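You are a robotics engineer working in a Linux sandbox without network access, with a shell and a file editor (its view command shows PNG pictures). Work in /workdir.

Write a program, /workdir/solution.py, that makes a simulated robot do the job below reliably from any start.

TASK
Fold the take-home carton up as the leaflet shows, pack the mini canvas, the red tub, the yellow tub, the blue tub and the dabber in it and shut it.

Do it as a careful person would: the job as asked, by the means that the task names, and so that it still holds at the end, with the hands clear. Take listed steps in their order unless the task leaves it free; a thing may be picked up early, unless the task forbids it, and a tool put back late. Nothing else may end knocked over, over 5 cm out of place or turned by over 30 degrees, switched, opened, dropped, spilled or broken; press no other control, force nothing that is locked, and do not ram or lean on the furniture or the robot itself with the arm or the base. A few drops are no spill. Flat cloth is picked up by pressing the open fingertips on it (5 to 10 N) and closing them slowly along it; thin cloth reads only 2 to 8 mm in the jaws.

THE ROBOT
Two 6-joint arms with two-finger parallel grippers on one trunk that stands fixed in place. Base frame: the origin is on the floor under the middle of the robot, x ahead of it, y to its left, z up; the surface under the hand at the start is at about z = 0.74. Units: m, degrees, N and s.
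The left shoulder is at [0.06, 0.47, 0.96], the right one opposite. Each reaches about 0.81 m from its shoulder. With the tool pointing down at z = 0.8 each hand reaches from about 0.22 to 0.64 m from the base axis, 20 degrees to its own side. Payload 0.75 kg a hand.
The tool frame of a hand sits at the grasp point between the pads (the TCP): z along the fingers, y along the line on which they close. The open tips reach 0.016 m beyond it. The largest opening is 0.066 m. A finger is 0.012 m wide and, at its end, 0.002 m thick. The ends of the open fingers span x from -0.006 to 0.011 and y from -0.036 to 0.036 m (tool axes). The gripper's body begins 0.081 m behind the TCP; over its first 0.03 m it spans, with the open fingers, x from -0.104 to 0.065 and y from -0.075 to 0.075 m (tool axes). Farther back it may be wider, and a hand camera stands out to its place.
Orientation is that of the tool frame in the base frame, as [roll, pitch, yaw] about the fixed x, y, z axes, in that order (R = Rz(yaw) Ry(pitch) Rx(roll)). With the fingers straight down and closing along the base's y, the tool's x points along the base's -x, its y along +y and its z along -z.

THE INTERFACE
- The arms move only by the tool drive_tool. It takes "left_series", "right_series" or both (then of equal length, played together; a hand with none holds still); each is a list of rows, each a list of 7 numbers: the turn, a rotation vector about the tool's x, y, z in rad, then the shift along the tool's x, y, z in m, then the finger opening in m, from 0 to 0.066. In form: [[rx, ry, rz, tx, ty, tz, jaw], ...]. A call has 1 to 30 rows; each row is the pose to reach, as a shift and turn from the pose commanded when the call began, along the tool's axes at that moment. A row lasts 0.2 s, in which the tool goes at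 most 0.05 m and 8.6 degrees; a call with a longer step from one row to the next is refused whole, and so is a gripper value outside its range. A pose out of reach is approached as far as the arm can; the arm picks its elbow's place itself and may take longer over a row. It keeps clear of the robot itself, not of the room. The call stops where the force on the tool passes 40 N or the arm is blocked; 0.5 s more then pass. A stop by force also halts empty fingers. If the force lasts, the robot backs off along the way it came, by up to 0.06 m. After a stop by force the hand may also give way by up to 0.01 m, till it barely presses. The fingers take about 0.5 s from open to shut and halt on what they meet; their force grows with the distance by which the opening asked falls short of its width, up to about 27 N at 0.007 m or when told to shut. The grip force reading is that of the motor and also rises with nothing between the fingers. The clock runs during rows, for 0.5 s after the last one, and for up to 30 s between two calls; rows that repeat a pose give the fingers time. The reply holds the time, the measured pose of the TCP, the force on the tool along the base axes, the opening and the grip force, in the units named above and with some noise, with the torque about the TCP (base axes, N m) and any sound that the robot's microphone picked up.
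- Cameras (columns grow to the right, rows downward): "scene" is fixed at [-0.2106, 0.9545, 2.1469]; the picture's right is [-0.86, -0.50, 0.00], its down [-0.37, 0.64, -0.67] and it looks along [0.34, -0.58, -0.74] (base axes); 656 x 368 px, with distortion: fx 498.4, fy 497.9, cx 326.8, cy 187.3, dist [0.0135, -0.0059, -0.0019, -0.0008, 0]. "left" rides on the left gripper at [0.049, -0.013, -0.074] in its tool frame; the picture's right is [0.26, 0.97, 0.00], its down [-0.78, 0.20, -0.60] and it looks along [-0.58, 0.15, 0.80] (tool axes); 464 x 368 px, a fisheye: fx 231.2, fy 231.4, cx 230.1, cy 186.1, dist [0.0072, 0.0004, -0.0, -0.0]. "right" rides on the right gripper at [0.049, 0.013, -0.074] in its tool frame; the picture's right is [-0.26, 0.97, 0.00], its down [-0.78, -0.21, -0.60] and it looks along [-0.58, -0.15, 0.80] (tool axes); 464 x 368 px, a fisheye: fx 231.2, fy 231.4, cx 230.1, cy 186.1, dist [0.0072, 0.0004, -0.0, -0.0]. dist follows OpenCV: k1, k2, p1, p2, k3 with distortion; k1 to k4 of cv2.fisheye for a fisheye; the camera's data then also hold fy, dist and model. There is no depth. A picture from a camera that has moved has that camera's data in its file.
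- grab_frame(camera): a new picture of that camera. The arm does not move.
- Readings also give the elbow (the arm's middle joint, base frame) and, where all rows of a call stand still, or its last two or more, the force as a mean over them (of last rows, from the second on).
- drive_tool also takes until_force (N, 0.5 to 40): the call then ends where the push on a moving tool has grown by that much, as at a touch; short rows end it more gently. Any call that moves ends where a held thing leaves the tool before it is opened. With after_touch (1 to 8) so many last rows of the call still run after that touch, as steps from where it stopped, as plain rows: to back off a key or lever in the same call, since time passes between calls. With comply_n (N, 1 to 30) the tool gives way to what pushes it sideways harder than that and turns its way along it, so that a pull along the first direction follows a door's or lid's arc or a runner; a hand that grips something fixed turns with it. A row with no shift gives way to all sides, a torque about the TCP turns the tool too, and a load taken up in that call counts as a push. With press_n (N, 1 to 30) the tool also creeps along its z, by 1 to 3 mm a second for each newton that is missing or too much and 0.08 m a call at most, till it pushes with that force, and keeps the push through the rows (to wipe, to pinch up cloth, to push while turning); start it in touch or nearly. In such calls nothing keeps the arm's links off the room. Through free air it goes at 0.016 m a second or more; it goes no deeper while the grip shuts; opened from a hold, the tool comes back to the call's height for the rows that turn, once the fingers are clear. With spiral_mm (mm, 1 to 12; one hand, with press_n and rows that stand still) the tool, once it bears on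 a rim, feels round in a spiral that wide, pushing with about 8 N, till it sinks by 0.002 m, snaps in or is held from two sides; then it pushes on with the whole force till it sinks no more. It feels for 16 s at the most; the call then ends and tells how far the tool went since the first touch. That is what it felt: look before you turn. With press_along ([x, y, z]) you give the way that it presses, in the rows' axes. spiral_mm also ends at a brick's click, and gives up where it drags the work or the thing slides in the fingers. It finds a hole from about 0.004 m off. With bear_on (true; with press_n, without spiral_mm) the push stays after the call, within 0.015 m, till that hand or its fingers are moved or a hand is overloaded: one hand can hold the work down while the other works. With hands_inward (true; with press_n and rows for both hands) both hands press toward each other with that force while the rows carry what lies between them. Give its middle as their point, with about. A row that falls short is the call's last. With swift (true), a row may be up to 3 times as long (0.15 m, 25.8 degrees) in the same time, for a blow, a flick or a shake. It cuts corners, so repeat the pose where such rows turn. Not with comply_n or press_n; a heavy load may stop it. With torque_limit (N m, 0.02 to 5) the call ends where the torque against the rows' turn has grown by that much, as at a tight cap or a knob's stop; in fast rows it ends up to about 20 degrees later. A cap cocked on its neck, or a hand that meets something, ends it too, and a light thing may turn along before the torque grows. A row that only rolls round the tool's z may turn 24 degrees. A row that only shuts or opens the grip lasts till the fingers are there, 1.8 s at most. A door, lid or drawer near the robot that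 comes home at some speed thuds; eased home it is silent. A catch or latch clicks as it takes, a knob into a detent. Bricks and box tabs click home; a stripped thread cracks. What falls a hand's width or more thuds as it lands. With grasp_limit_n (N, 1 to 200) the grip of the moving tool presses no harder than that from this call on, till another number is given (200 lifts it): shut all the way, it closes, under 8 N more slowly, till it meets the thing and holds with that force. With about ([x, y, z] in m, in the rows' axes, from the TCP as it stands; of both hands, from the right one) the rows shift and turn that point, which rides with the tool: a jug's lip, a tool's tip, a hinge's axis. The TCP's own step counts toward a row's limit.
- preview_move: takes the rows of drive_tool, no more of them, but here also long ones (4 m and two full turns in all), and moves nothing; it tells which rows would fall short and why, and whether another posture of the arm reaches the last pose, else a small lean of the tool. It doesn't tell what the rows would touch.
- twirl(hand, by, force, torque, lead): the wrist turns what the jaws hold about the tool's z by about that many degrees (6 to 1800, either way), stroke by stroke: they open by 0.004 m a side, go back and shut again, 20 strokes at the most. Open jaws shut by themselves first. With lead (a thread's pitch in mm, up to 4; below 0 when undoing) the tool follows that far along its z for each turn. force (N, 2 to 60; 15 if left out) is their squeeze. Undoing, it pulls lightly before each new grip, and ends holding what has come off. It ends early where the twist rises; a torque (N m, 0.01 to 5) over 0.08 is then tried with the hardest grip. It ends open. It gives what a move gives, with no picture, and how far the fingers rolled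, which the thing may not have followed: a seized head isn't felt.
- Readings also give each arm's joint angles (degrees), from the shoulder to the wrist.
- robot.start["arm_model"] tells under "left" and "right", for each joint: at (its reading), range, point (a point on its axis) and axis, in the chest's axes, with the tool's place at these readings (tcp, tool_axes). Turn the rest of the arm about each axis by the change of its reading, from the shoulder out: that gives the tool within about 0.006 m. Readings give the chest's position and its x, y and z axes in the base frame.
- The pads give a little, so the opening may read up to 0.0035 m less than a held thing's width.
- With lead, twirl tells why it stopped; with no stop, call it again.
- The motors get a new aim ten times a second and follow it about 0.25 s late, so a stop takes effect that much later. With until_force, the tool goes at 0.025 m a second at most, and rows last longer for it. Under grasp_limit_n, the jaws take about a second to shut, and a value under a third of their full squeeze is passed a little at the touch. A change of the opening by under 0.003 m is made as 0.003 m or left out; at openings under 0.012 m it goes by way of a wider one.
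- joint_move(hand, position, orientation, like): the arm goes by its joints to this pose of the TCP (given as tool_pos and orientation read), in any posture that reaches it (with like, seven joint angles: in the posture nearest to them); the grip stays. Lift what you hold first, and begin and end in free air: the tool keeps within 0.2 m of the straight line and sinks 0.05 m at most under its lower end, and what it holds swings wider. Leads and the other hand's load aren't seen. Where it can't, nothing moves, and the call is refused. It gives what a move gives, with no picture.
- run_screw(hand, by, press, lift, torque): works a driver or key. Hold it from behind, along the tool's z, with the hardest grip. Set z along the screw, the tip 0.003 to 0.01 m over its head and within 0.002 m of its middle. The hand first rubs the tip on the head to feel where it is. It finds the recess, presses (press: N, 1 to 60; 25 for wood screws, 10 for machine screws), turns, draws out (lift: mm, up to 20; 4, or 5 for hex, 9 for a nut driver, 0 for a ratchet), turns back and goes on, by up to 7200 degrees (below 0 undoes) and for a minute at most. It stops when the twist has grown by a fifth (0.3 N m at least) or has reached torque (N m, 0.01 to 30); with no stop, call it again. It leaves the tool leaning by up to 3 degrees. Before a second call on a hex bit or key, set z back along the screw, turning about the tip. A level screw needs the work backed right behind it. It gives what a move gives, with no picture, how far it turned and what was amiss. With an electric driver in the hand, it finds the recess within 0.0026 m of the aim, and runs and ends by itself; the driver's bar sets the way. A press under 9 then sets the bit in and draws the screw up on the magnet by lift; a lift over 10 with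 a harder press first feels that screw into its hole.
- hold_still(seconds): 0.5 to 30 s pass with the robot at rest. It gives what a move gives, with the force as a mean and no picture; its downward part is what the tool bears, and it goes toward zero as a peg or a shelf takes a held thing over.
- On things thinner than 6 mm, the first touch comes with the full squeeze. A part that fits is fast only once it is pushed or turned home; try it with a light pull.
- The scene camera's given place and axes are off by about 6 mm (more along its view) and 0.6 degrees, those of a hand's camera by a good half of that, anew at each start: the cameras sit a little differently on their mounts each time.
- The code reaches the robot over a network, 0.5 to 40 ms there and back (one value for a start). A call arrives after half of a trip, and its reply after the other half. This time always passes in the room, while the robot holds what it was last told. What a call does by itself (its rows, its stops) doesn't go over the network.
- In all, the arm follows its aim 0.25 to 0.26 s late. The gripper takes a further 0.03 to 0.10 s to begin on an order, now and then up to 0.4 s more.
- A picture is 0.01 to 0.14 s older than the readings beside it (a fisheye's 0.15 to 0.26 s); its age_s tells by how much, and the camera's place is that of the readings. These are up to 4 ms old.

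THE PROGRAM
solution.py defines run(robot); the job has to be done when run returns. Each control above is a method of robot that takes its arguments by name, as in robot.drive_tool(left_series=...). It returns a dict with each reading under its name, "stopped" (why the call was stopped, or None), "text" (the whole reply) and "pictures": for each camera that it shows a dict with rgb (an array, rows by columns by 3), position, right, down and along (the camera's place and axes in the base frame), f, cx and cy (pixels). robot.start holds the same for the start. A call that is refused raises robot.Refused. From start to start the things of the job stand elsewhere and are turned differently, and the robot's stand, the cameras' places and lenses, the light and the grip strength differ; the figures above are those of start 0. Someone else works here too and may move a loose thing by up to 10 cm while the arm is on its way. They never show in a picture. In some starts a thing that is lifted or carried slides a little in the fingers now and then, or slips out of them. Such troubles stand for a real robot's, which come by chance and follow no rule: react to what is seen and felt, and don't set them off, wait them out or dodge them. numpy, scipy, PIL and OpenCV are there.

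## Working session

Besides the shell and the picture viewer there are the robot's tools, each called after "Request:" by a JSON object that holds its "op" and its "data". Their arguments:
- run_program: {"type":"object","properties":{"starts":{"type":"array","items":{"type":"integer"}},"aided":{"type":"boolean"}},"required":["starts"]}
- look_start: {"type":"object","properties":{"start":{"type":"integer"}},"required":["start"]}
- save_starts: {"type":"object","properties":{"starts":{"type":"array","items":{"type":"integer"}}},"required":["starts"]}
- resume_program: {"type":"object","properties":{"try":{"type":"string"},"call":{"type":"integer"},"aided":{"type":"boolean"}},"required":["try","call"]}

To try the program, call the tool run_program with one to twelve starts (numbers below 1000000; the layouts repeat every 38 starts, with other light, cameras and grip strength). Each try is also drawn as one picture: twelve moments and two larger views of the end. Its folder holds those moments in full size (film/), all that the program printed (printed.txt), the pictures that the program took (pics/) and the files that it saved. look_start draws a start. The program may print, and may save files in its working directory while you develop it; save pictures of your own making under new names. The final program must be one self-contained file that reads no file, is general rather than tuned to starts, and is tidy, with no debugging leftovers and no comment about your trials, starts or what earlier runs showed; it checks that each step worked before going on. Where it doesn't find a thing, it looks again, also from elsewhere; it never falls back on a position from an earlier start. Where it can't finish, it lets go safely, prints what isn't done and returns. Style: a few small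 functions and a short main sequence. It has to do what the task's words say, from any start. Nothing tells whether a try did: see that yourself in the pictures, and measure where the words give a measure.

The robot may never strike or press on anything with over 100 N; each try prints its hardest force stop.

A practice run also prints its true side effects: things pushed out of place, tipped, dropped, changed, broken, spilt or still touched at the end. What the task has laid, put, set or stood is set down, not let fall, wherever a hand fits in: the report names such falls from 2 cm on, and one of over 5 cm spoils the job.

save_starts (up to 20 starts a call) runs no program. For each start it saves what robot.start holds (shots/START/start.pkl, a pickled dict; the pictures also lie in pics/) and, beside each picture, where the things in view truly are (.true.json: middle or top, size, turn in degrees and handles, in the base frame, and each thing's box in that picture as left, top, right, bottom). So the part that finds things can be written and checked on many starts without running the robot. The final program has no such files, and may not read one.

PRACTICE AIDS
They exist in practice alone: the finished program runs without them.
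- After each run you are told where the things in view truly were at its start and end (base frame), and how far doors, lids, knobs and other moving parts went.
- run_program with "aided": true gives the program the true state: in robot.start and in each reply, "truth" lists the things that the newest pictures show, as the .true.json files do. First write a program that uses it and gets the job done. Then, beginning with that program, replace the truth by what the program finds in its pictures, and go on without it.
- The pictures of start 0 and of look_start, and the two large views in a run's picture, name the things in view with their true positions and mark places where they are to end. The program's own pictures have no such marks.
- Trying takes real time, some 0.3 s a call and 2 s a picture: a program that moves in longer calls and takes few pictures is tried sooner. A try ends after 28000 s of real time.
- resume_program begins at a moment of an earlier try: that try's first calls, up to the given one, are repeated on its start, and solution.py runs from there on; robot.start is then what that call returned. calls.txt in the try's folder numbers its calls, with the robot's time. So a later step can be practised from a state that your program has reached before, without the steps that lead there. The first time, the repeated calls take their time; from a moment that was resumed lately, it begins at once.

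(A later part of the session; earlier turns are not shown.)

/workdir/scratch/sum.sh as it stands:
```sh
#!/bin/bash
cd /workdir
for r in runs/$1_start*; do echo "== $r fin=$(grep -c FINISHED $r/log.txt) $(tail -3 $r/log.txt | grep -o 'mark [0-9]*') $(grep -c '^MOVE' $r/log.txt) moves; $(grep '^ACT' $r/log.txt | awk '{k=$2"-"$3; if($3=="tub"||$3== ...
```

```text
truly, at the start (base frame, m): take-home carton middle [0.48, -0.109, 0.741], turned -6.0 degrees; mini canvas middle [0.686, -0.398, 0.754], turned -26.0 degrees; take-home carton inside top [0.48, -0.108, 0.743], turned -6.0 degrees; red tub middle [0.441, 0.325, 0.756], turned -79.0 degrees; yellow tub middle [0.511, 0.338, 0.756], turned -39.0 degrees; blue tub middle [0.582, 0.352, 0.756], turned 1.0 degrees; dabber middle [0.632, -0.499, 0.754], turned 64.0 degrees; take-home carton left side middle [0.365, -0.097, 0.741], turned to -0.0 degrees (shut 90.0, open 0.0); take-home carton left front ear middle [0.351, -0.218, 0.741], turned to -0.0 degrees (shut 90.0, open 0.0); take-home carton left lid wing middle [0.401, 0.14, 0.741], turned to 0.0 degrees (shut 90.0, open 0.0); take-home carton left back ear middle [0.378, 0.023, 0.741], turned to 0.0 degrees (shut 90.0, open 0.0); take-home carton front wall middle [0.466, -0.229, 0.741], turned to -0.0 degrees (shut 90.0, open 0.0); take-home carton wall top middle [0.463, -0.257, 0.741], turned to -0.0 degrees (shut 90.0, open 0.0); take-home carton inner wall middle [0.46, -0.283, 0.741], turned to 0.0 degrees (shut 90.0, open 0.0); take-home carton back wall middle [0.493, 0.011, 0.741], turned to -0.0 degrees (shut 90.0, open 0.0); take-home carton lid middle [0.506, 0.126, 0.741], turned to 0.0 degrees (shut 90.0, open 0.0)
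truly, at the end (base frame, m): take-home carton inside top [0.424, -0.086, 0.743], turned 13.0 degrees; take-home carton wall top middle [0.445, -0.178, 0.79], turned to 81.4 degrees (shut 90.0, open 0.0); take-home carton front wall middle [0.446, -0.182, 0.766], turned to 89.5 degrees (shut 90.0, open 0.0); take-home carton inner wall middle [0.444, -0.175, 0.767], turned to 97.7 degrees (shut 90.0, open 0.0); tub board middle [0.517, 0.348, 0.749], turned -79.0 degrees; take-home carton left side middle [0.335, -0.107, 0.766], turned to 89.6 degrees (shut 90.0, open 0.0); take-home carton left lid wing middle [0.34, -0.101, 0.767], turned to 94.4 degrees (shut 90.0, open 0.0); take-home carton lid middle [0.423, -0.08, 0.786], turned to 94.5 degrees (shut 90.0, open 0.0); take-home carton right side middle [0.514, -0.067, 0.766], turned to 89.6 degrees (shut 90.0, open 0.0); take-home carton back wall middle [0.403, 0.008, 0.766], turned to 87.5 degrees (shut 90.0, open 0.0); canvas board middle [0.661, -0.452, 0.749], turned -26.0 degrees
truly, parts that move: take-home carton left side turns from 90 (shut) to 0 (open) degrees: -0 at the start, -2.5 to 140.4 on the way, 89.6 at the end; take-home carton left front ear turns from 90 (shut) to 0 (open) degrees: -0 at the start, -12.3 to 139.9 on the way, 89.6 at the end; take-home carton left lid wing turns from 90 (shut) to 0 (open) degrees: 0 at the start, -1.9 to 172 on the way, 94.4 at the end; take-home carton left back ear turns from 90 (shut) to 0 (open) degrees: 0 at the start, -12.2 to 172 on the way, 89.5 at the end; take-home carton front wall turns from 90 (shut) to 0 (open) degrees: -0 at the start, -0 to 91.3 on the way, 89.5 at the end; take-home carton wall top turns from 90 (shut) to 0 (open) degrees: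 -0 at the start, -0 to 103.7 on the way, 81.4 at the end; take-home carton inner wall turns from 90 (shut) to 0 (open) degrees: 0 at the start, -1.4 to 109 on the way, 97.7 at the end; take-home carton back wall turns from 90 (shut) to 0 (open) degrees: -0 at the start, -0.3 to 91.6 on the way, 87.5 at the end

start 232: the program ran to its end; ended at 910 s after 686 calls; force stops 0; side effects: none; picture: runs/072_start232/film.png
truly, at the start (base frame, m): take-home carton middle [0.394, -0.141, 0.741], turned -16.0 degrees; mini canvas middle [0.539, -0.444, 0.754], turned -99.0 degrees; take-home carton inside top [0.394, -0.139, 0.743], turned -16.0 degrees; red tub middle [0.461, 0.34, 0.756], turned 54.0 degrees; yellow tub middle [0.403, 0.383, 0.756], turned 94.0 degrees; blue tub middle [0.345, 0.425, 0.756], turned 134.0 degrees; dabber middle [0.426, -0.421, 0.754], turned -9.0 degrees; take-home carton left lid wing middle [0.358, 0.119, 0.741], turned to 0.0 degrees (shut 90.0, open 0.0); take-home carton left back ear middle [0.316, 0.007, 0.741], turned to 0.0 degrees (shut 90.0, open 0.0); take-home carton lid middle [0.459, 0.087, 0.741], turned to 0.0 degrees (shut 90.0, open 0.0); take-home carton back wall middle [0.427, -0.024, 0.741], turned to -0.0 degrees (shut 90.0, open 0.0); take-home carton left side middle [0.283, -0.109, 0.741], turned to 0.0 degrees (shut 90.0, open 0.0); take-home carton lid flap middle [0.489, 0.193, 0.741], turned to 0.0 degrees (shut 90.0, open 0.0); take-home carton left front ear middle [0.249, -0.227, 0.741], turned to -0.0 degrees (shut 90.0, open 0.0); take-home carton front wall middle [0.361, -0.257, 0.741], turned to -0.0 degrees (shut 90.0, open 0.0); take-home carton wall top middle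 [0.353, -0.283, 0.741], turned to -0.0 degrees (shut 90.0, open 0.0)
truly, at the end (base frame, m): take-home carton middle [0.367, -0.097, 0.741], turned 1.0 degrees; take-home carton inside top [0.367, -0.095, 0.743], turned 1.0 degrees; tub board middle [0.388, 0.393, 0.749], turned 56.0 degrees; take-home carton wall top middle [0.369, -0.19, 0.79], turned to 81.1 degrees (shut 90.0, open 0.0); take-home carton front wall middle [0.369, -0.193, 0.766], turned to 89.5 degrees (shut 90.0, open 0.0); take-home carton inner wall middle [0.369, -0.186, 0.767], turned to 97.9 degrees (shut 90.0, open 0.0); canvas board middle [0.479, -0.435, 0.749], turned -99.0 degrees; take-home carton lid middle [0.367, -0.091, 0.786], turned to 93.4 degrees (shut 90.0, open 0.0); take-home carton left side middle [0.276, -0.098, 0.766], turned to 89.5 degrees (shut 90.0, open 0.0); take-home carton left lid wing middle [0.282, -0.094, 0.767], turned to 95.4 degrees (shut 90.0, open 0.0); take-home carton right side middle [0.459, -0.095, 0.766], turned to 89.5 degrees (shut 90.0, open 0.0); take-home carton left back ear middle [0.301, -0.005, 0.766], turned to 91.1 degrees (shut 90.0, open 0.0); take-home carton back wall middle [0.366, 0.001, 0.766], turned to 88.6 degrees (shut 90.0, open 0.0)
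truly, parts that move: take-home carton left lid wing turns from 90 (shut) to 0 (open) degrees: 0 at the start, 0 to 172 on the way, 95.4 at the end; take-home carton left back ear turns from 90 (shut) to 0 (open) degrees: 0 at the start, -11.9 to 172 on the way, 91.1 at the end; take-home carton lid turns from 90 (shut) to 0 (open) degrees: 0 at the start, -1.4 to 93.4 on the way, 93.4 at the end; take-home carton back wall turns from 90 (shut) to 0 (open) degrees: -0 at the start, -0.8 to 91.7 on the way, 88.6 at the end; take-home carton left side turns from 90 (shut) to 0 (open) degrees: 0 at the start, 0 to 140.3 on the way, 89.5 at the end; take-home carton lid flap turns from 90 (shut) to 0 (open) degrees: 0 at the start, 0 to 119.8 on the way, 86.6 at the end; take-home carton left front ear turns from 90 (shut) to 0 (open) degrees: -0 at the start, -11.9 to 137.1 on the way, 89.6 at the end; take-home carton front wall turns from 90 (shut) to 0 (open) degrees: -0 at the start, -0 to 91.5 on the way, 89.5 at the end

start 233: the program ran to its end; ended at 1061 s after 795 calls; force stops 3, the hardest at 43 N; side effects: none; picture: runs/072_start233/film.png
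truly, at the start (base frame, m): take-home carton middle [0.474, -0.113, 0.741], turned 0.0 degrees; mini canvas middle [0.42, -0.383, 0.754], turned 2.0 degrees; take-home carton inside top [0.474, -0.111, 0.743], turned 0.0 degrees; red tub middle [0.386, 0.467, 0.756], turned 177.0 degrees; yellow tub middle [0.381, 0.395, 0.756], turned -143.0 degrees; blue tub middle [0.377, 0.324, 0.756], turned -103.0 degrees; dabber middle [0.42, -0.498, 0.754], turned 92.0 degrees; take-home carton left lid wing middle [0.37, 0.127, 0.741], turned to 0.0 degrees (shut 90.0, open 0.0); take-home carton lid middle [0.475, 0.123, 0.741], turned to 0.0 degrees (shut 90.0, open 0.0); take-home carton lid flap middle [0.476, 0.234, 0.741], turned to 0.0 degrees (shut 90.0, open 0.0); take-home carton left side middle [0.358, -0.112, 0.741], turned to 0.0 degrees (shut 90.0, open 0.0); take-home carton left back ear middle [0.359, 0.008, 0.741], turned to 0.0 degrees (shut 90.0, open 0.0); take-home carton left front ear middle [0.357, -0.235, 0.741], turned to -0.0 degrees (shut 90.0, open 0.0); take-home carton back wall middle [0.475, 0.008, 0.741], turned to -0.0 degrees (shut 90.0, open 0.0); take-home carton right lid wing middle [0.581, 0.125, 0.741], turned to 0.0 degrees (shut 90.0, open 0.0); tub board middle [0.389, 0.387, 0.749], turned 177.0 degrees
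truly, at the end (base frame, m): take-home carton middle [0.377, -0.095, 0.741], turned 0.0 degrees; take-home carton inside top [0.377, -0.094, 0.743], turned 0.0 degrees; tub board middle [0.39, 0.389, 0.749], turned 177.0 degrees; take-home carton wall top middle [0.378, -0.189, 0.79], turned to 80.8 degrees (shut 90.0, open 0.0); take-home carton front wall middle [0.378, -0.192, 0.766], turned to 89.5 degrees (shut 90.0, open 0.0); take-home carton inner wall middle [0.378, -0.185, 0.767], turned to 98.2 degrees (shut 90.0, open 0.0); canvas board middle [0.422, -0.446, 0.749], turned 2.0 degrees; take-home carton lid middle [0.377, -0.088, 0.786], turned to 94.5 degrees (shut 90.0, open 0.0); take-home carton left side middle [0.285, -0.096, 0.766], turned to 89.6 degrees (shut 90.0, open 0.0); take-home carton left lid wing middle [0.291, -0.092, 0.767], turned to 94.3 degrees (shut 90.0, open 0.0); take-home carton right side middle [0.469, -0.095, 0.766], turned to 89.6 degrees (shut 90.0, open 0.0); take-home carton back wall middle [0.376, 0.002, 0.766], turned to 87.5 degrees (shut 90.0, open 0.0); take-home carton left back ear middle [0.312, -0.002, 0.766], turned to 89.5 degrees (shut 90.0, open 0.0)
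truly, parts that move: take-home carton left lid wing turns from 90 (shut) to 0 (open) degrees: 0 at the start, -0.4 to 172 on the way, 94.3 at the end; take-home carton lid turns from 90 (shut) to 0 (open) degrees: 0 at the start, -2.3 to 94.6 on the way, 94.5 at the end; take-home carton lid flap turns from 90 (shut) to 0 (open) degrees: 0 at the start, 0 to 116.4 on the way, 85.2 at the end; take-home carton left side turns from 90 (shut) to 0 (open) degrees: 0 at the start, -0.4 to 140.8 on the way, 89.6 at the end; take-home carton left back ear turns from 90 (shut) to 0 (open) degrees: 0 at the start, -13.2 to 172 on the way, 89.5 at the end; take-home carton left front ear turns from 90 (shut) to 0 (open) degrees: -0 at the start, -13.2 to 136.5 on the way, 89.6 at the end; take-home carton back wall turns from 90 (shut) to 0 (open) degrees: -0 at the start, -0.2 to 91.9 on the way, 87.5 at the end; take-home carton right lid wing turns from 90 (shut) to 0 (open) degrees: 0 at the start, 0 to 172 on the way, 95.6 at the end

start 234: the program ran to its end; ended at 891 s after 681 calls; force stops 0; side effects: none; picture: runs/072_start234/film.png
truly, at the start (base frame, m): take-home carton middle [0.449, -0.066, 0.741], turned -17.0 degrees; mini canvas middle [0.516, -0.457, 0.754], turned 175.0 degrees; take-home carton inside top [0.449, -0.064, 0.743], turned -17.0 degrees; red tub middle [0.5, 0.515, 0.756], turned 167.0 degrees; yellow tub middle [0.483, 0.445, 0.756], turned -153.0 degrees; blue tub middle [0.467, 0.375, 0.756], turned -113.0 degrees; dabber middle [0.531, -0.343, 0.754], turned -95.0 degrees; take-home carton left front ear middle [0.302, -0.149, 0.741], turned to -0.0 degrees (shut 90.0, open 0.0); take-home carton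 left lid wing middle [0.419, 0.194, 0.741], turned to 0.0 degrees (shut 90.0, open 0.0); take-home carton left side middle [0.338, -0.032, 0.741], turned to 0.0 degrees (shut 90.0, open 0.0); take-home carton left back ear middle [0.374, 0.083, 0.741], turned to 0.0 degrees (shut 90.0, open 0.0); take-home carton front wall middle [0.413, -0.181, 0.741], turned to -0.0 degrees (shut 90.0, open 0.0); take-home carton wall top middle [0.405, -0.208, 0.741], turned to -0.0 degrees (shut 90.0, open 0.0); take-home carton lid middle [0.519, 0.16, 0.741], turned to 0.0 degrees (shut 90.0, open 0.0); take-home carton inner wall middle [0.397, -0.233, 0.741], turned to 0.0 degrees (shut 90.0, open 0.0); take-home carton lid flap middle [0.552, 0.266, 0.741], turned to 0.0 degrees (shut 90.0, open 0.0)
truly, at the end (base frame, m): take-home carton middle [0.368, -0.09, 0.741], turned 3.0 degrees; take-home carton inside top [0.368, -0.088, 0.743], turned 3.0 degrees; take-home carton wall top middle [0.373, -0.183, 0.79], turned to 80.9 degrees (shut 90.0, open 0.0); take-home carton front wall middle [0.373, -0.187, 0.766], turned to 89.5 degrees (shut 90.0, open 0.0); take-home carton inner wall middle [0.373, -0.18, 0.767], turned to 98.1 degrees (shut 90.0, open 0.0); tub board middle [0.489, 0.436, 0.749], turned 167.0 degrees; canvas board middle [0.522, -0.398, 0.749], turned 175.0 degrees; take-home carton lid middle [0.368, -0.083, 0.786], turned to 94.3 degrees (shut 90.0, open 0.0); take-home carton left side middle [0.276, -0.095, 0.766], turned to 89.5 degrees (shut 90.0, open 0.0); take-home carton left lid wing middle [0.283, -0.09, 0.767], turned to 95.0 degrees (shut 90.0, open 0.0); take-home carton right side middle [0.46, -0.085, 0.766], turned to 89.5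 degrees (shut 90.0, open 0.0); take-home carton left back ear middle [0.299, 0.0, 0.766], turned to 89.9 degrees (shut 90.0, open 0.0); take-home carton back wall middle [0.363, 0.007, 0.766], turned to 87.7 degrees (shut 90.0, open 0.0)
truly, parts that move: take-home carton left front ear turns from 90 (shut) to 0 (open) degrees: -0 at the start, -11.4 to 136.2 on the way, 89.6 at the end; take-home carton left lid wing turns from 90 (shut) to 0 (open) degrees: 0 at the start, -0.4 to 172 on the way, 95 at the end; take-home carton left side turns from 90 (shut) to 0 (open) degrees: 0 at the start, 0 to 140 on the way, 89.5 at the end; take-home carton left back ear turns from 90 (shut) to 0 (open) degrees: 0 at the start, -11.4 to 172 on the way, 89.9 at the end; take-home carton front wall turns from 90 (shut) to 0 (open) degrees: -0 at the start, -0 to 94 on the way, 89.5 at the end; take-home carton wall top turns from 90 (shut) to 0 (open) degrees: -0 at the start, -0 to 102.9 on the way, 80.9 at the end; take-home carton lid turns from 90 (shut) to 0 (open) degrees: 0 at the start, -1.2 to 94.3 on the way, 94.3 at the end; take-home carton inner wall turns from 90 (shut) to 0 (open) degrees: 0 at the start, -1.3 to 108.8 on the way, 98.1 at the end

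start 235: the program ran to its end; ended at 85 s after 42 calls; force stops 0; side effects: none; picture: runs/072_start235/film.png
truly, at the start (base frame, m): take-home carton middle [0.465, -0.055, 0.741], turned 29.0 degrees; mini canvas middle [0.42, -0.318, 0.754], turned 60.0 degrees; take-home carton inside top [0.464, -0.053, 0.743], turned 29.0 degrees; red tub middle [0.566, 0.543, 0.756], turned 127.0 degrees; yellow tub middle [0.508, 0.499, 0.756], turned 167.0 degrees; blue tub middle [0.451, 0.455, 0.756], turned -153.0 degrees; dabber middle [0.518, -0.379, 0.754], turned 150.0 degrees; take-home carton left side middle [0.364, -0.111, 0.741], turned to 0.0 degrees (shut 90.0, open 0.0); take-home carton left back ear middle [0.305, -0.007, 0.741], turned to 0.0 degrees (shut 90.0, open 0.0); take-home carton lid middle [0.349, 0.151, 0.741], turned to -0.0 degrees (shut 90.0, open 0.0); take-home carton lid flap middle [0.295, 0.248, 0.741], turned to 0.0 degrees (shut 90.0, open 0.0); take-home carton right lid wing middle [0.44, 0.206, 0.741], turned to 0.0 degrees (shut 90.0, open 0.0); take-home carton back wall middle [0.406, 0.05, 0.741], turned to -0.0 degrees (shut 90.0, open 0.0); take-home carton left front ear middle [0.424, -0.218, 0.741], turned to -0.0 degrees (shut 90.0, open 0.0); take-home carton left lid wing middle [0.255, 0.102, 0.741], turned to 0.0 degrees (shut 90.0, open 0.0); take-home carton front wall middle [0.524, -0.16, 0.741], turned to -0.0 degrees (shut 90.0, open 0.0)
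truly, at the end (base frame, m): take-home carton middle [0.425, -0.018, 0.742], turned 9.0 degrees; mini canvas middle [0.42, -0.318, 0.754], turned 60.0 degrees; take-home carton inside top [0.425, -0.016, 0.743], turned 9.0 degrees; red tub middle [0.566, 0.543, 0.756], turned 127.0 degrees; yellow tub middle [0.508, 0.499, 0.756], turned 167.0 degrees; blue tub middle [0.451, 0.455, 0.756], turned -153.0 degrees; dabber middle [0.518, -0.379, 0.754], turned 150.0 degrees; take-home carton lid flap middle [0.371, 0.325, 0.741], turned to 0.0 degrees (shut 90.0, open 0.0); take-home carton lid middle [0.388, 0.215, 0.741], turned to 0.0 degrees (shut 90.0, open 0.0); take-home carton left lid wing middle [0.283, 0.202, 0.742], turned to 0.0 degrees (shut 90.0, open 0.0); canvas board middle [0.473, -0.347, 0.749], turned 60.0 degrees; take-home carton left front ear middle [0.331, -0.157, 0.742], turned to 0.0 degrees (shut 90.0, open 0.0); take-home carton inner wall middle [0.453, -0.191, 0.742], turned to 0.0 degrees (shut 90.0, open 0.0); take-home carton right lid wing middle [0.492, 0.235, 0.742], turned to 0.0 degrees (shut 90.0, open 0.0); take-home carton wall top middle [0.449, -0.164, 0.742], turned to -0.0 degrees (shut 90.0, open 0.0); take-home carton front wall middle [0.444, -0.137, 0.742], turned to -0.0 degrees (shut 90.0, open 0.0)
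truly, parts that move: take-home carton left side turns from 90 (shut) to 0 (open) degrees: 0 at the start, 0 to 0 on the way, 0 at the end; take-home carton left back ear turns from 90 (shut) to 0 (open) degrees: 0 at the start, 0 to 0 on the way, 0 at the end; take-home carton lid turns from 90 (shut) to 0 (open) degrees: -0 at the start, -0 to -0 on the way, 0 at the end; take-home carton lid flap turns from 90 (shut) to 0 (open) degrees: 0 at the start, 0 to 0 on the way, 0 at the end; take-home carton right lid wing turns from 90 (shut) to 0 (open) degrees: 0 at the start, 0 to 0 on the way, 0 at the end; take-home carton back wall turns from 90 (shut) to 0 (open) degrees: -0 at the start, -0 to -0 on the way, 0 at the end; take-home carton left front ear turns from 90 (shut) to 0 (open) degrees: -0 at the start, -0 to -0 on the way, 0 at the end; take-home carton left lid wing turns from 90 (shut) to 0 (open) degrees: 0 at the start, 0 to 0 on the way, 0 at the end

start 236: the program ran to its end; ended at 934 s after 704 calls; force stops 0; side effects: none; picture: runs/072_start236/film.png
truly, at the start (base frame, m): take-home carton middle [0.376, -0.053, 0.741], turned -5.0 degrees; mini canvas middle [0.491, -0.358, 0.754], turned 94.0 degrees; take-home carton inside top [0.376, -0.051, 0.743], turned -5.0 degrees; red tub middle [0.341, 0.435, 0.756], turned -110.0 degrees; yellow tub middle [0.408, 0.411, 0.756], turned -70.0 degrees; blue tub middle [0.476, 0.386, 0.756], turned -30.0 degrees; dabber middle [0.606, -0.355, 0.754], turned -176.0 degrees; take-home carton lid middle [0.396, 0.182, 0.741], turned to 0.0 degrees (shut 90.0, open 0.0); take-home carton left side middle [0.261, -0.043, 0.741], turned to -0.0 degrees (shut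 90.0, open 0.0); take-home carton left lid wing middle [0.291, 0.194, 0.741], turned to 0.0 degrees (shut 90.0, open 0.0); take-home carton left front ear middle [0.251, -0.165, 0.741], turned to -0.0 degrees (shut 90.0, open 0.0); take-home carton lid flap middle [0.405, 0.293, 0.741], turned to 0.0 degrees (shut 90.0, open 0.0); take-home carton front wall middle [0.366, -0.173, 0.741], turned to -0.0 degrees (shut 90.0, open 0.0); take-home carton back wall middle [0.386, 0.067, 0.741], turned to -0.0 degrees (shut 90.0, open 0.0); take-home carton right lid wing middle [0.501, 0.177, 0.741], turned to 0.0 degrees (shut 90.0, open 0.0); take-home carton wall top middle [0.364, -0.201, 0.741], turned to -0.0 degrees (shut 90.0, open 0.0)
truly, at the end (base frame, m): take-home carton middle [0.385, -0.094, 0.741], turned 3.0 degrees; take-home carton inside top [0.385, -0.092, 0.743], turned 3.0 degrees; take-home carton wall top middle [0.389, -0.188, 0.79], turned to 81.6 degrees (shut 90.0, open 0.0); take-home carton front wall middle [0.39, -0.191, 0.766], turned to 89.5 degrees (shut 90.0, open 0.0); take-home carton inner wall middle [0.389, -0.184, 0.767], turned to 97.5 degrees (shut 90.0, open 0.0); tub board middle [0.419, 0.415, 0.749], turned -110.0 degrees; canvas board middle [0.551, -0.358, 0.749], turned 93.0 degrees; take-home carton lid middle [0.385, -0.088, 0.786], turned to 93.8 degrees (shut 90.0, open 0.0); take-home carton left side middle [0.294, -0.098, 0.766], turned to 89.6 degrees (shut 90.0, open 0.0); take-home carton left lid wing middle [0.3, -0.094, 0.767], turned to 94.6 degrees (shut 90.0, open 0.0); take-home carton right side middle [0.477, -0.09, 0.766], turned to 89.5 degrees (shut 90.0, open 0.0); take-home carton left back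 ear middle [0.316, -0.004, 0.766], turned to 90.9 degrees (shut 90.0, open 0.0); take-home carton back wall middle [0.381, 0.003, 0.766], turned to 88.3 degrees (shut 90.0, open 0.0)
truly, parts that move: take-home carton lid turns from 90 (shut) to 0 (open) degrees: 0 at the start, -1.8 to 93.8 on the way, 93.8 at the end; take-home carton left side turns from 90 (shut) to 0 (open) degrees: -0 at the start, -0 to 141.7 on the way, 89.6 at the end; take-home carton left lid wing turns from 90 (shut) to 0 (open) degrees: 0 at the start, 0 to 172 on the way, 94.6 at the end; take-home carton left front ear turns from 90 (shut) to 0 (open) degrees: -0 at the start, -15.1 to 137.7 on the way, 89.6 at the end; take-home carton lid flap turns from 90 (shut) to 0 (open) degrees: 0 at the start, 0 to 122.4 on the way, 86.1 at the end; take-home carton front wall turns from 90 (shut) to 0 (open) degrees: -0 at the start, -0 to 91 on the way, 89.5 at the end; take-home carton back wall turns from 90 (shut) to 0 (open) degrees: -0 at the start, -0.4 to 91.1 on the way, 88.3 at the end; take-home carton right lid wing turns from 90 (shut) to 0 (open) degrees: 0 at the start, 0 to 172 on the way, 95.6 at the end

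start 237: the program ran to its end; ended at 888 s after 695 calls; force stops 0; side effects: none; picture: runs/072_start237/film.png
truly, at the start (base frame, m): take-home carton middle [0.422, -0.07, 0.741], turned 35.0 degrees; mini canvas middle [0.543, -0.386, 0.754], turned -89.0 degrees; take-home carton inside top [0.421, -0.069, 0.743], turned 35.0 degrees; red tub middle [0.356, 0.432, 0.756], turned -88.0 degrees; yellow tub middle [0.428, 0.434, 0.756], turned -48.0 degrees; blue tub middle [0.5, 0.437, 0.756], turned -8.0 degrees; dabber middle [0.427, -0.383, 0.754], turned 1.0 degrees; take-home carton right lid wing middle [0.372, 0.187, 0.741], turned to 0.0 degrees (shut 90.0, open 0.0); take-home carton lid middle [0.287, 0.124, 0.741], turned to -0.0 degrees (shut 90.0, open 0.0); take-home carton right back ear middle [0.448, 0.095, 0.741], turned to 0.0 degrees (shut 90.0, open 0.0); take-home carton lid flap middle [0.223, 0.215, 0.741], turned to 0.0 degrees (shut 90.0, open 0.0); take-home carton left back ear middle [0.258, -0.037, 0.741], turned to 0.0 degrees (shut 90.0, open 0.0); take-home carton back wall middle [0.353, 0.029, 0.741], turned to -0.0 degrees (shut 90.0, open 0.0); take-home carton left side middle [0.327, -0.136, 0.741], turned to 0.0 degrees (shut 90.0, open 0.0); take-home carton left lid wing middle [0.198, 0.066, 0.741], turned to 0.0 degrees (shut 90.0, open 0.0); take-home carton right side middle [0.517, -0.004, 0.741], turned to -0.0 degrees (shut 90.0, open 0.0)
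truly, at the end (base frame, m): take-home carton middle [0.369, -0.084, 0.741], turned 1.0 degrees; take-home carton inside top [0.369, -0.083, 0.743], turned 1.0 degrees; take-home carton wall top middle [0.37, -0.178, 0.79], turned to 80.5 degrees (shut 90.0, open 0.0); take-home carton front wall middle [0.37, -0.181, 0.766], turned to 89.5 degrees (shut 90.0, open 0.0); take-home carton inner wall middle [0.37, -0.174, 0.767], turned to 98.5 degrees (shut 90.0, open 0.0); tub board middle [0.436, 0.443, 0.749], turned -88.0 degrees; canvas board middle [0.482, -0.387, 0.749], turned -89.0 degrees; take-home carton lid middle [0.369, -0.077, 0.786], turned to 94.5 degrees (shut 90.0, open 0.0); take-home carton left side middle [0.277, -0.085, 0.766], turned to 89.6 degrees (shut 90.0, open 0.0); take-home carton left lid wing middle [0.283, -0.081, 0.767], turned to 94.0 degrees (shut 90.0, open 0.0); take-home carton right side middle [0.46, -0.083, 0.766], turned to 89.6 degrees (shut 90.0, open 0.0); take-home carton back wall middle [0.367, 0.013, 0.766], turned to 87.5 degrees (shut 90.0, open 0.0); take-home carton left back ear middle [0.303, 0.008, 0.766], turned to 89.4 degrees (shut 90.0, open 0.0)
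truly, parts that move: take-home carton right lid wing turns from 90 (shut) to 0 (open) degrees: 0 at the start, 0 to 172 on the way, 95.3 at the end; take-home carton lid turns from 90 (shut) to 0 (open) degrees: -0 at the start, -1.6 to 94.6 on the way, 94.5 at the end; take-home carton right back ear turns from 90 (shut) to 0 (open) degrees: 0 at the start, -5.7 to 172 on the way, 98.3 at the end; take-home carton lid flap turns from 90 (shut) to 0 (open) degrees: 0 at the start, 0 to 120.4 on the way, 85.2 at the end; take-home carton left back ear turns from 90 (shut) to 0 (open) degrees: 0 at the start, -12.1 to 172 on the way, 89.4 at the end; take-home carton back wall turns from 90 (shut) to 0 (open) degrees: -0 at the start, -0.1 to 91.8 on the way, 87.5 at the end; take-home carton left side turns from 90 (shut) to 0 (open) degrees: 0 at the start, 0 to 140.3 on the way, 89.6 at the end; take-home carton left lid wing turns from 90 (shut) to 0 (open) degrees: 0 at the start, 0 to 172 on the way, 94 at the end

start 238: the program ran to its end; ended at 912 s after 709 calls; force stops 0; side effects: none; picture: runs/072_start238/film.png
truly, at the start (base frame, m): take-home carton middle [0.393, -0.104, 0.741], turned 13.0 degrees; mini canvas middle [0.592, -0.386, 0.754], turned -63.0 degrees; take-home carton inside top [0.392, -0.102, 0.743], turned 13.0 degrees; red tub middle [0.482, 0.366, 0.756], turned -94.0 degrees; yellow tub middle [0.553, 0.362, 0.756], turned -54.0 degrees; blue tub middle [0.625, 0.357, 0.756], turned -14.0 degrees; dabber middle [0.488, -0.434, 0.754], turned 27.0 degrees; take-home carton front wall middle [0.421, -0.221, 0.741], turned to -0.0 degrees (shut 90.0, open 0.0); take-home carton wall top middle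 [0.427, -0.248, 0.741], turned to -0.0 degrees (shut 90.0, open 0.0); take-home carton inner wall middle [0.433, -0.274, 0.741], turned to 0.0 degrees (shut 90.0, open 0.0); take-home carton left front ear middle [0.309, -0.25, 0.741], turned to -0.0 degrees (shut 90.0, open 0.0); take-home carton right front ear middle [0.533, -0.196, 0.741], turned to -0.0 degrees (shut 90.0, open 0.0); take-home carton left side middle [0.28, -0.131, 0.741], turned to 0.0 degrees (shut 90.0, open 0.0); take-home carton right side middle [0.505, -0.077, 0.741], turned to 0.0 degrees (shut 90.0, open 0.0); take-home carton lid middle [0.338, 0.126, 0.741], turned to -0.0 degrees (shut 90.0, open 0.0); canvas board middle [0.539, -0.414, 0.749], turned -63.0 degrees
truly, at the end (base frame, m): take-home carton middle [0.378, -0.095, 0.741], turned -2.0 degrees; take-home carton inside top [0.378, -0.094, 0.743], turned -2.0 degrees; take-home carton wall top middle [0.375, -0.189, 0.79], turned to 80.4 degrees (shut 90.0, open 0.0); take-home carton left front ear middle [0.313, -0.187, 0.766], turned to 89.6 degrees (shut 90.0, open 0.0); take-home carton front wall middle [0.375, -0.192, 0.766], turned to 89.5 degrees (shut 90.0, open 0.0); take-home carton inner wall middle [0.375, -0.185, 0.767], turned to 98.6 degrees (shut 90.0, open 0.0); take-home carton lid middle [0.378, -0.089, 0.786], turned to 94.1 degrees (shut 90.0, open 0.0); take-home carton left side middle [0.286, -0.093, 0.766], turned to 89.5 degrees (shut 90.0, open 0.0); take-home carton left lid wing middle [0.292, -0.089, 0.767], turned to 94.4 degrees (shut 90.0, open 0.0); canvas board middle [0.539, -0.414, 0.749], turned -63.0 degrees; tub board middle [0.562, 0.369, 0.749], turned -94.0 degrees; take-home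 carton right side middle [0.47, -0.098, 0.766], turned to 89.5 degrees (shut 90.0, open 0.0); take-home carton left back ear middle [0.316, -0.001, 0.766], turned to 90.2 degrees (shut 90.0, open 0.0); take-home carton back wall middle [0.381, 0.002, 0.766], turned to 87.9 degrees (shut 90.0, open 0.0)
truly, parts that move: take-home carton front wall turns from 90 (shut) to 0 (open) degrees: -0 at the start, -0 to 94.4 on the way, 89.5 at the end; take-home carton wall top turns from 90 (shut) to 0 (open) degrees: -0 at the start, -0.5 to 100.9 on the way, 80.4 at the end; take-home carton inner wall turns from 90 (shut) to 0 (open) degrees: 0 at the start, -0.5 to 108.6 on the way, 98.6 at the end; take-home carton left front ear turns from 90 (shut) to 0 (open) degrees: -0 at the start, -12.5 to 138.8 on the way, 89.6 at the end; take-home carton right front ear turns from 90 (shut) to 0 (open) degrees: -0 at the start, -7.1 to 137.5 on the way, 89.6 at the end; take-home carton left side turns from 90 (shut) to 0 (open) degrees: 0 at the start, 0 to 140.5 on the way, 89.5 at the end; take-home carton right side turns from 90 (shut) to 0 (open) degrees: 0 at the start, 0 to 138 on the way, 89.5 at the end; take-home carton lid turns from 90 (shut) to 0 (open) degrees: -0 at the start, -1.6 to 94.1 on the way, 94.1 at the end

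start 239: the program ran to its end; ended at 842 s after 659 calls; force stops 0; side effects: none; picture: runs/072_start239/film.png
truly, at the start (base frame, m): take-home carton middle [0.391, -0.121, 0.741], turned 0.0 degrees; mini canvas middle [0.353, -0.409, 0.754], turned 57.0 degrees; take-home carton inside top [0.391, -0.119, 0.743], turned 0.0 degrees; red tub middle [0.39, 0.338, 0.756], turned -98.0 degrees; yellow tub middle [0.461, 0.328, 0.756], turned -58.0 degrees; blue tub middle [0.533, 0.318, 0.756], turned -18.0 degrees; dabber middle [0.446, -0.477, 0.754], turned 147.0 degrees; take-home carton front wall middle [0.392, -0.242, 0.741], turned to -0.0 degrees (shut 90.0, open 0.0); take-home carton wall top middle [0.392, -0.269, 0.741], turned to -0.0 degrees (shut 90.0, open 0.0); take-home carton left side middle [0.276, -0.122, 0.741], turned to 0.0 degrees (shut 90.0, open 0.0); take-home carton left front ear middle [0.277, -0.244, 0.741], turned to -0.0 degrees (shut 90.0, open 0.0); take-home carton inner wall middle [0.393, -0.296, 0.741], turned to 0.0 degrees (shut 90.0, open 0.0); take-home carton lid middle [0.39, 0.115, 0.741], turned to 0.0 degrees (shut 90.0, open 0.0); take-home carton left lid wing middle [0.284, 0.118, 0.741], turned to 0.0 degrees (shut 90.0, open 0.0); take-home carton right side middle [0.507, -0.12, 0.741], turned to 0.0 degrees (shut 90.0, open 0.0); take-home carton right front ear middle [0.508, -0.242, 0.741], turned to -0.0 degrees (shut 90.0, open 0.0)
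truly, at the end (base frame, m): take-home carton middle [0.374, -0.096, 0.741], turned 1.0 degrees; take-home carton inside top [0.374, -0.094, 0.743], turned 1.0 degrees; take-home carton wall top middle [0.376, -0.19, 0.79], turned to 81.8 degrees (shut 90.0, open 0.0); take-home carton left front ear middle [0.314, -0.191, 0.766], turned to 89.6 degrees (shut 90.0, open 0.0); take-home carton front wall middle [0.377, -0.193, 0.766], turned to 89.5 degrees (shut 90.0, open 0.0); canvas board middle [0.399, -0.439, 0.749], turned 57.0 degrees; take-home carton inner wall middle [0.376, -0.186, 0.767], turned to 97.3 degrees (shut 90.0, open 0.0); tub board middle [0.47, 0.335, 0.749], turned -98.0 degrees; take-home carton lid middle [0.374, -0.09, 0.786], turned to 93.6 degrees (shut 90.0, open 0.0); take-home carton left side middle [0.283, -0.098, 0.766], turned to 89.5 degrees (shut 90.0, open 0.0); take-home carton left lid wing middle [0.289, -0.094, 0.767], turned to 95.2 degrees (shut 90.0, open 0.0); take-home carton right side middle [0.466, -0.094, 0.766], turned to 89.5 degrees (shut 90.0, open 0.0); take-home carton left back ear middle [0.307, -0.005, 0.766], turned to 90.8 degrees (shut 90.0, open 0.0); take-home carton back wall middle [0.372, 0.001, 0.766], turned to 88.5 degrees (shut 90.0, open 0.0)
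truly, parts that move: take-home carton front wall turns from 90 (shut) to 0 (open) degrees: -0 at the start, -0 to 94.3 on the way, 89.5 at the end; take-home carton wall top turns from 90 (shut) to 0 (open) degrees: -0 at the start, -0.1 to 104.1 on the way, 81.8 at the end; take-home carton left side turns from 90 (shut) to 0 (open) degrees: 0 at the start, 0 to 141.9 on the way, 89.5 at the end; take-home carton left front ear turns from 90 (shut) to 0 (open) degrees: -0 at the start, -15.6 to 138.5 on the way, 89.6 at the end; take-home carton inner wall turns from 90 (shut) to 0 (open) degrees: 0 at the start, -1.3 to 104.4 on the way, 97.3 at the end; take-home carton lid turns from 90 (shut) to 0 (open) degrees: 0 at the start, -1.2 to 93.6 on the way, 93.6 at the end; take-home carton left lid wing turns from 90 (shut) to 0 (open) degrees: 0 at the start, 0 to 172 on the way, 95.2 at the end; take-home carton right side turns from 90 (shut) to 0 (open) degrees: 0 at the start, 0 to 139.4 on the way, 89.5 at the end
```

```bash
cd /workdir && scratch/sum.sh 072; cat runs/072_start235/log.txt | cut -c1-400; cat runs/072_start235/printed.txt | tail -5
```

```text
== runs/072_start228 fin=1 mark 740 6 moves; front-lift×2 wingL-lift×2 
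   ACT wingL lift 2.9 :: UPSET 460 a pose was out of reach
== runs/072_start229 fin=1 mark 712 7 moves; 
== runs/072_start230 fin=1 mark 726 7 moves; sideL-lay×2 
== runs/072_start231 fin=1 mark 741 10 moves; red-pick×2 wingL-lift×2 
   ACT wingL lift 3.1 :: UPSET 470 a pose was out of reach
== runs/072_start232 fin=1 mark 684 6 moves; 
== runs/072_start233 fin=1 mark 793 8 moves; flap-lift×4 front-roll_front×2 
   MOVE slide [ 0.4  -0.11] -5 :: UPSET 18 the carton does not look as expected
   ACT flap lift 5.9 :: UPSET 558 stopped in row 16 (right hand): the force on the tool passed its limit at 40 N (the readings are from after the stop
   ACT flap lift 5.7 :: UPSET 583 stopped in row 13 (right hand): the force on the tool passed its limit at 43 N (the readings are from after the stop
   ACT flap lift 6.9 :: UPSET 607 stopped in row 12 (right hand): the force on the tool passed its limit at 40 N (the readings are from after the stop
== runs/072_start234 fin=1 mark 679 7 moves; 
== runs/072_start235 fin=0 mark 40
mark 40 2 moves; 
   MOVE slide [ 0.35 -0.03] -15 :: UPSET 18 the carton does not look as expected
   MOVE slide [ 0.35 -0.03] -5 :: UPSET 35 the carton does not look as expected
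   MOVE slide [ 0.35 -0.03] -5 :: GAVEUP the hands have no way to get at the sides
== runs/072_start236 fin=1 mark 702 7 moves; yellow-pick×2 
   ACT yellow tub pick 12.1 :: UPSET 608 nothing is in the jaws
== runs/072_start237 fin=1 mark 693 6 moves; 
== runs/072_start238 fin=1 mark 707 7 moves; wingR-lift×2 
   ACT wingR lift 4.9 :: UPSET 368 a pose was out of reach
== runs/072_start239 fin=1 mark 657 4 moves; 
 see 6 lrlr 0.96 0.97x204 0.91x209 0.90x46 0.96x501 
 board 0.73 [0.512 0.486] 36 edge 0.262
 board 0.70 [ 0.468 -0.346] 150 edge 0.262
== mark 6 sideR
 here -137.4; (-1,2,0) -2.5 (-1,3,0) -5.2 (-1,3,-1) 1.2 (-1,4,-1) 0.4 (-2,4,-1) 1.3 (-2,4,-2) 6.0
MOVE slide [ 0.35 -0.03] -15
 stances front r along 95 lean 30 tilt 0 side -1 score 9.4; back l along -104 lean 0 tilt 0 side 1 score 14.2;
 see 9 rl 0.94 0.90x102 0.94x275 
 see 18 lr 0.25 0.26x218 0.16x50 mm+83 yaw-26
UPSET 18 the carton does not look as expected
 see 23 lr 0.95 0.96x240 0.95x442 
  -> 23 t=39 [ 0.433 -0.018] 10  
== mark 23 sideR
 here -92.6; (0,2,0) -6.7 (0,3,0) -9.1 (-1,3,0) -2.9 (-2,3,0) 1.0 (-2,3,1) -4.4 (-2,4,0) -1.3 (-1,4,0) -6.4 (-2,3,-1) 2.3 (-2,4,-1) 3.7 (-1,4,-1) 1.2
MOVE slide [ 0.35 -0.03] -5
 stances front r along 95 lean 15 tilt 0 side -1 score 13.2; back l along -104 lean 15 tilt 0 side 1 score 13.4;
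 see 26 rl 0.94 0.88x89 0.94x270 
 see 35 lr 0.19 0.21x188 0.15x101 mm+76 yaw-14
UPSET 35 the carton does not look as expected
 see 40 lr 0.95 0.96x232 0.95x438 
  -> 40 t=80 [ 0.426 -0.019] 9  
== mark 40 sideR
GAVEUP the hands have no way to get at the sides
== mark 40 end
```

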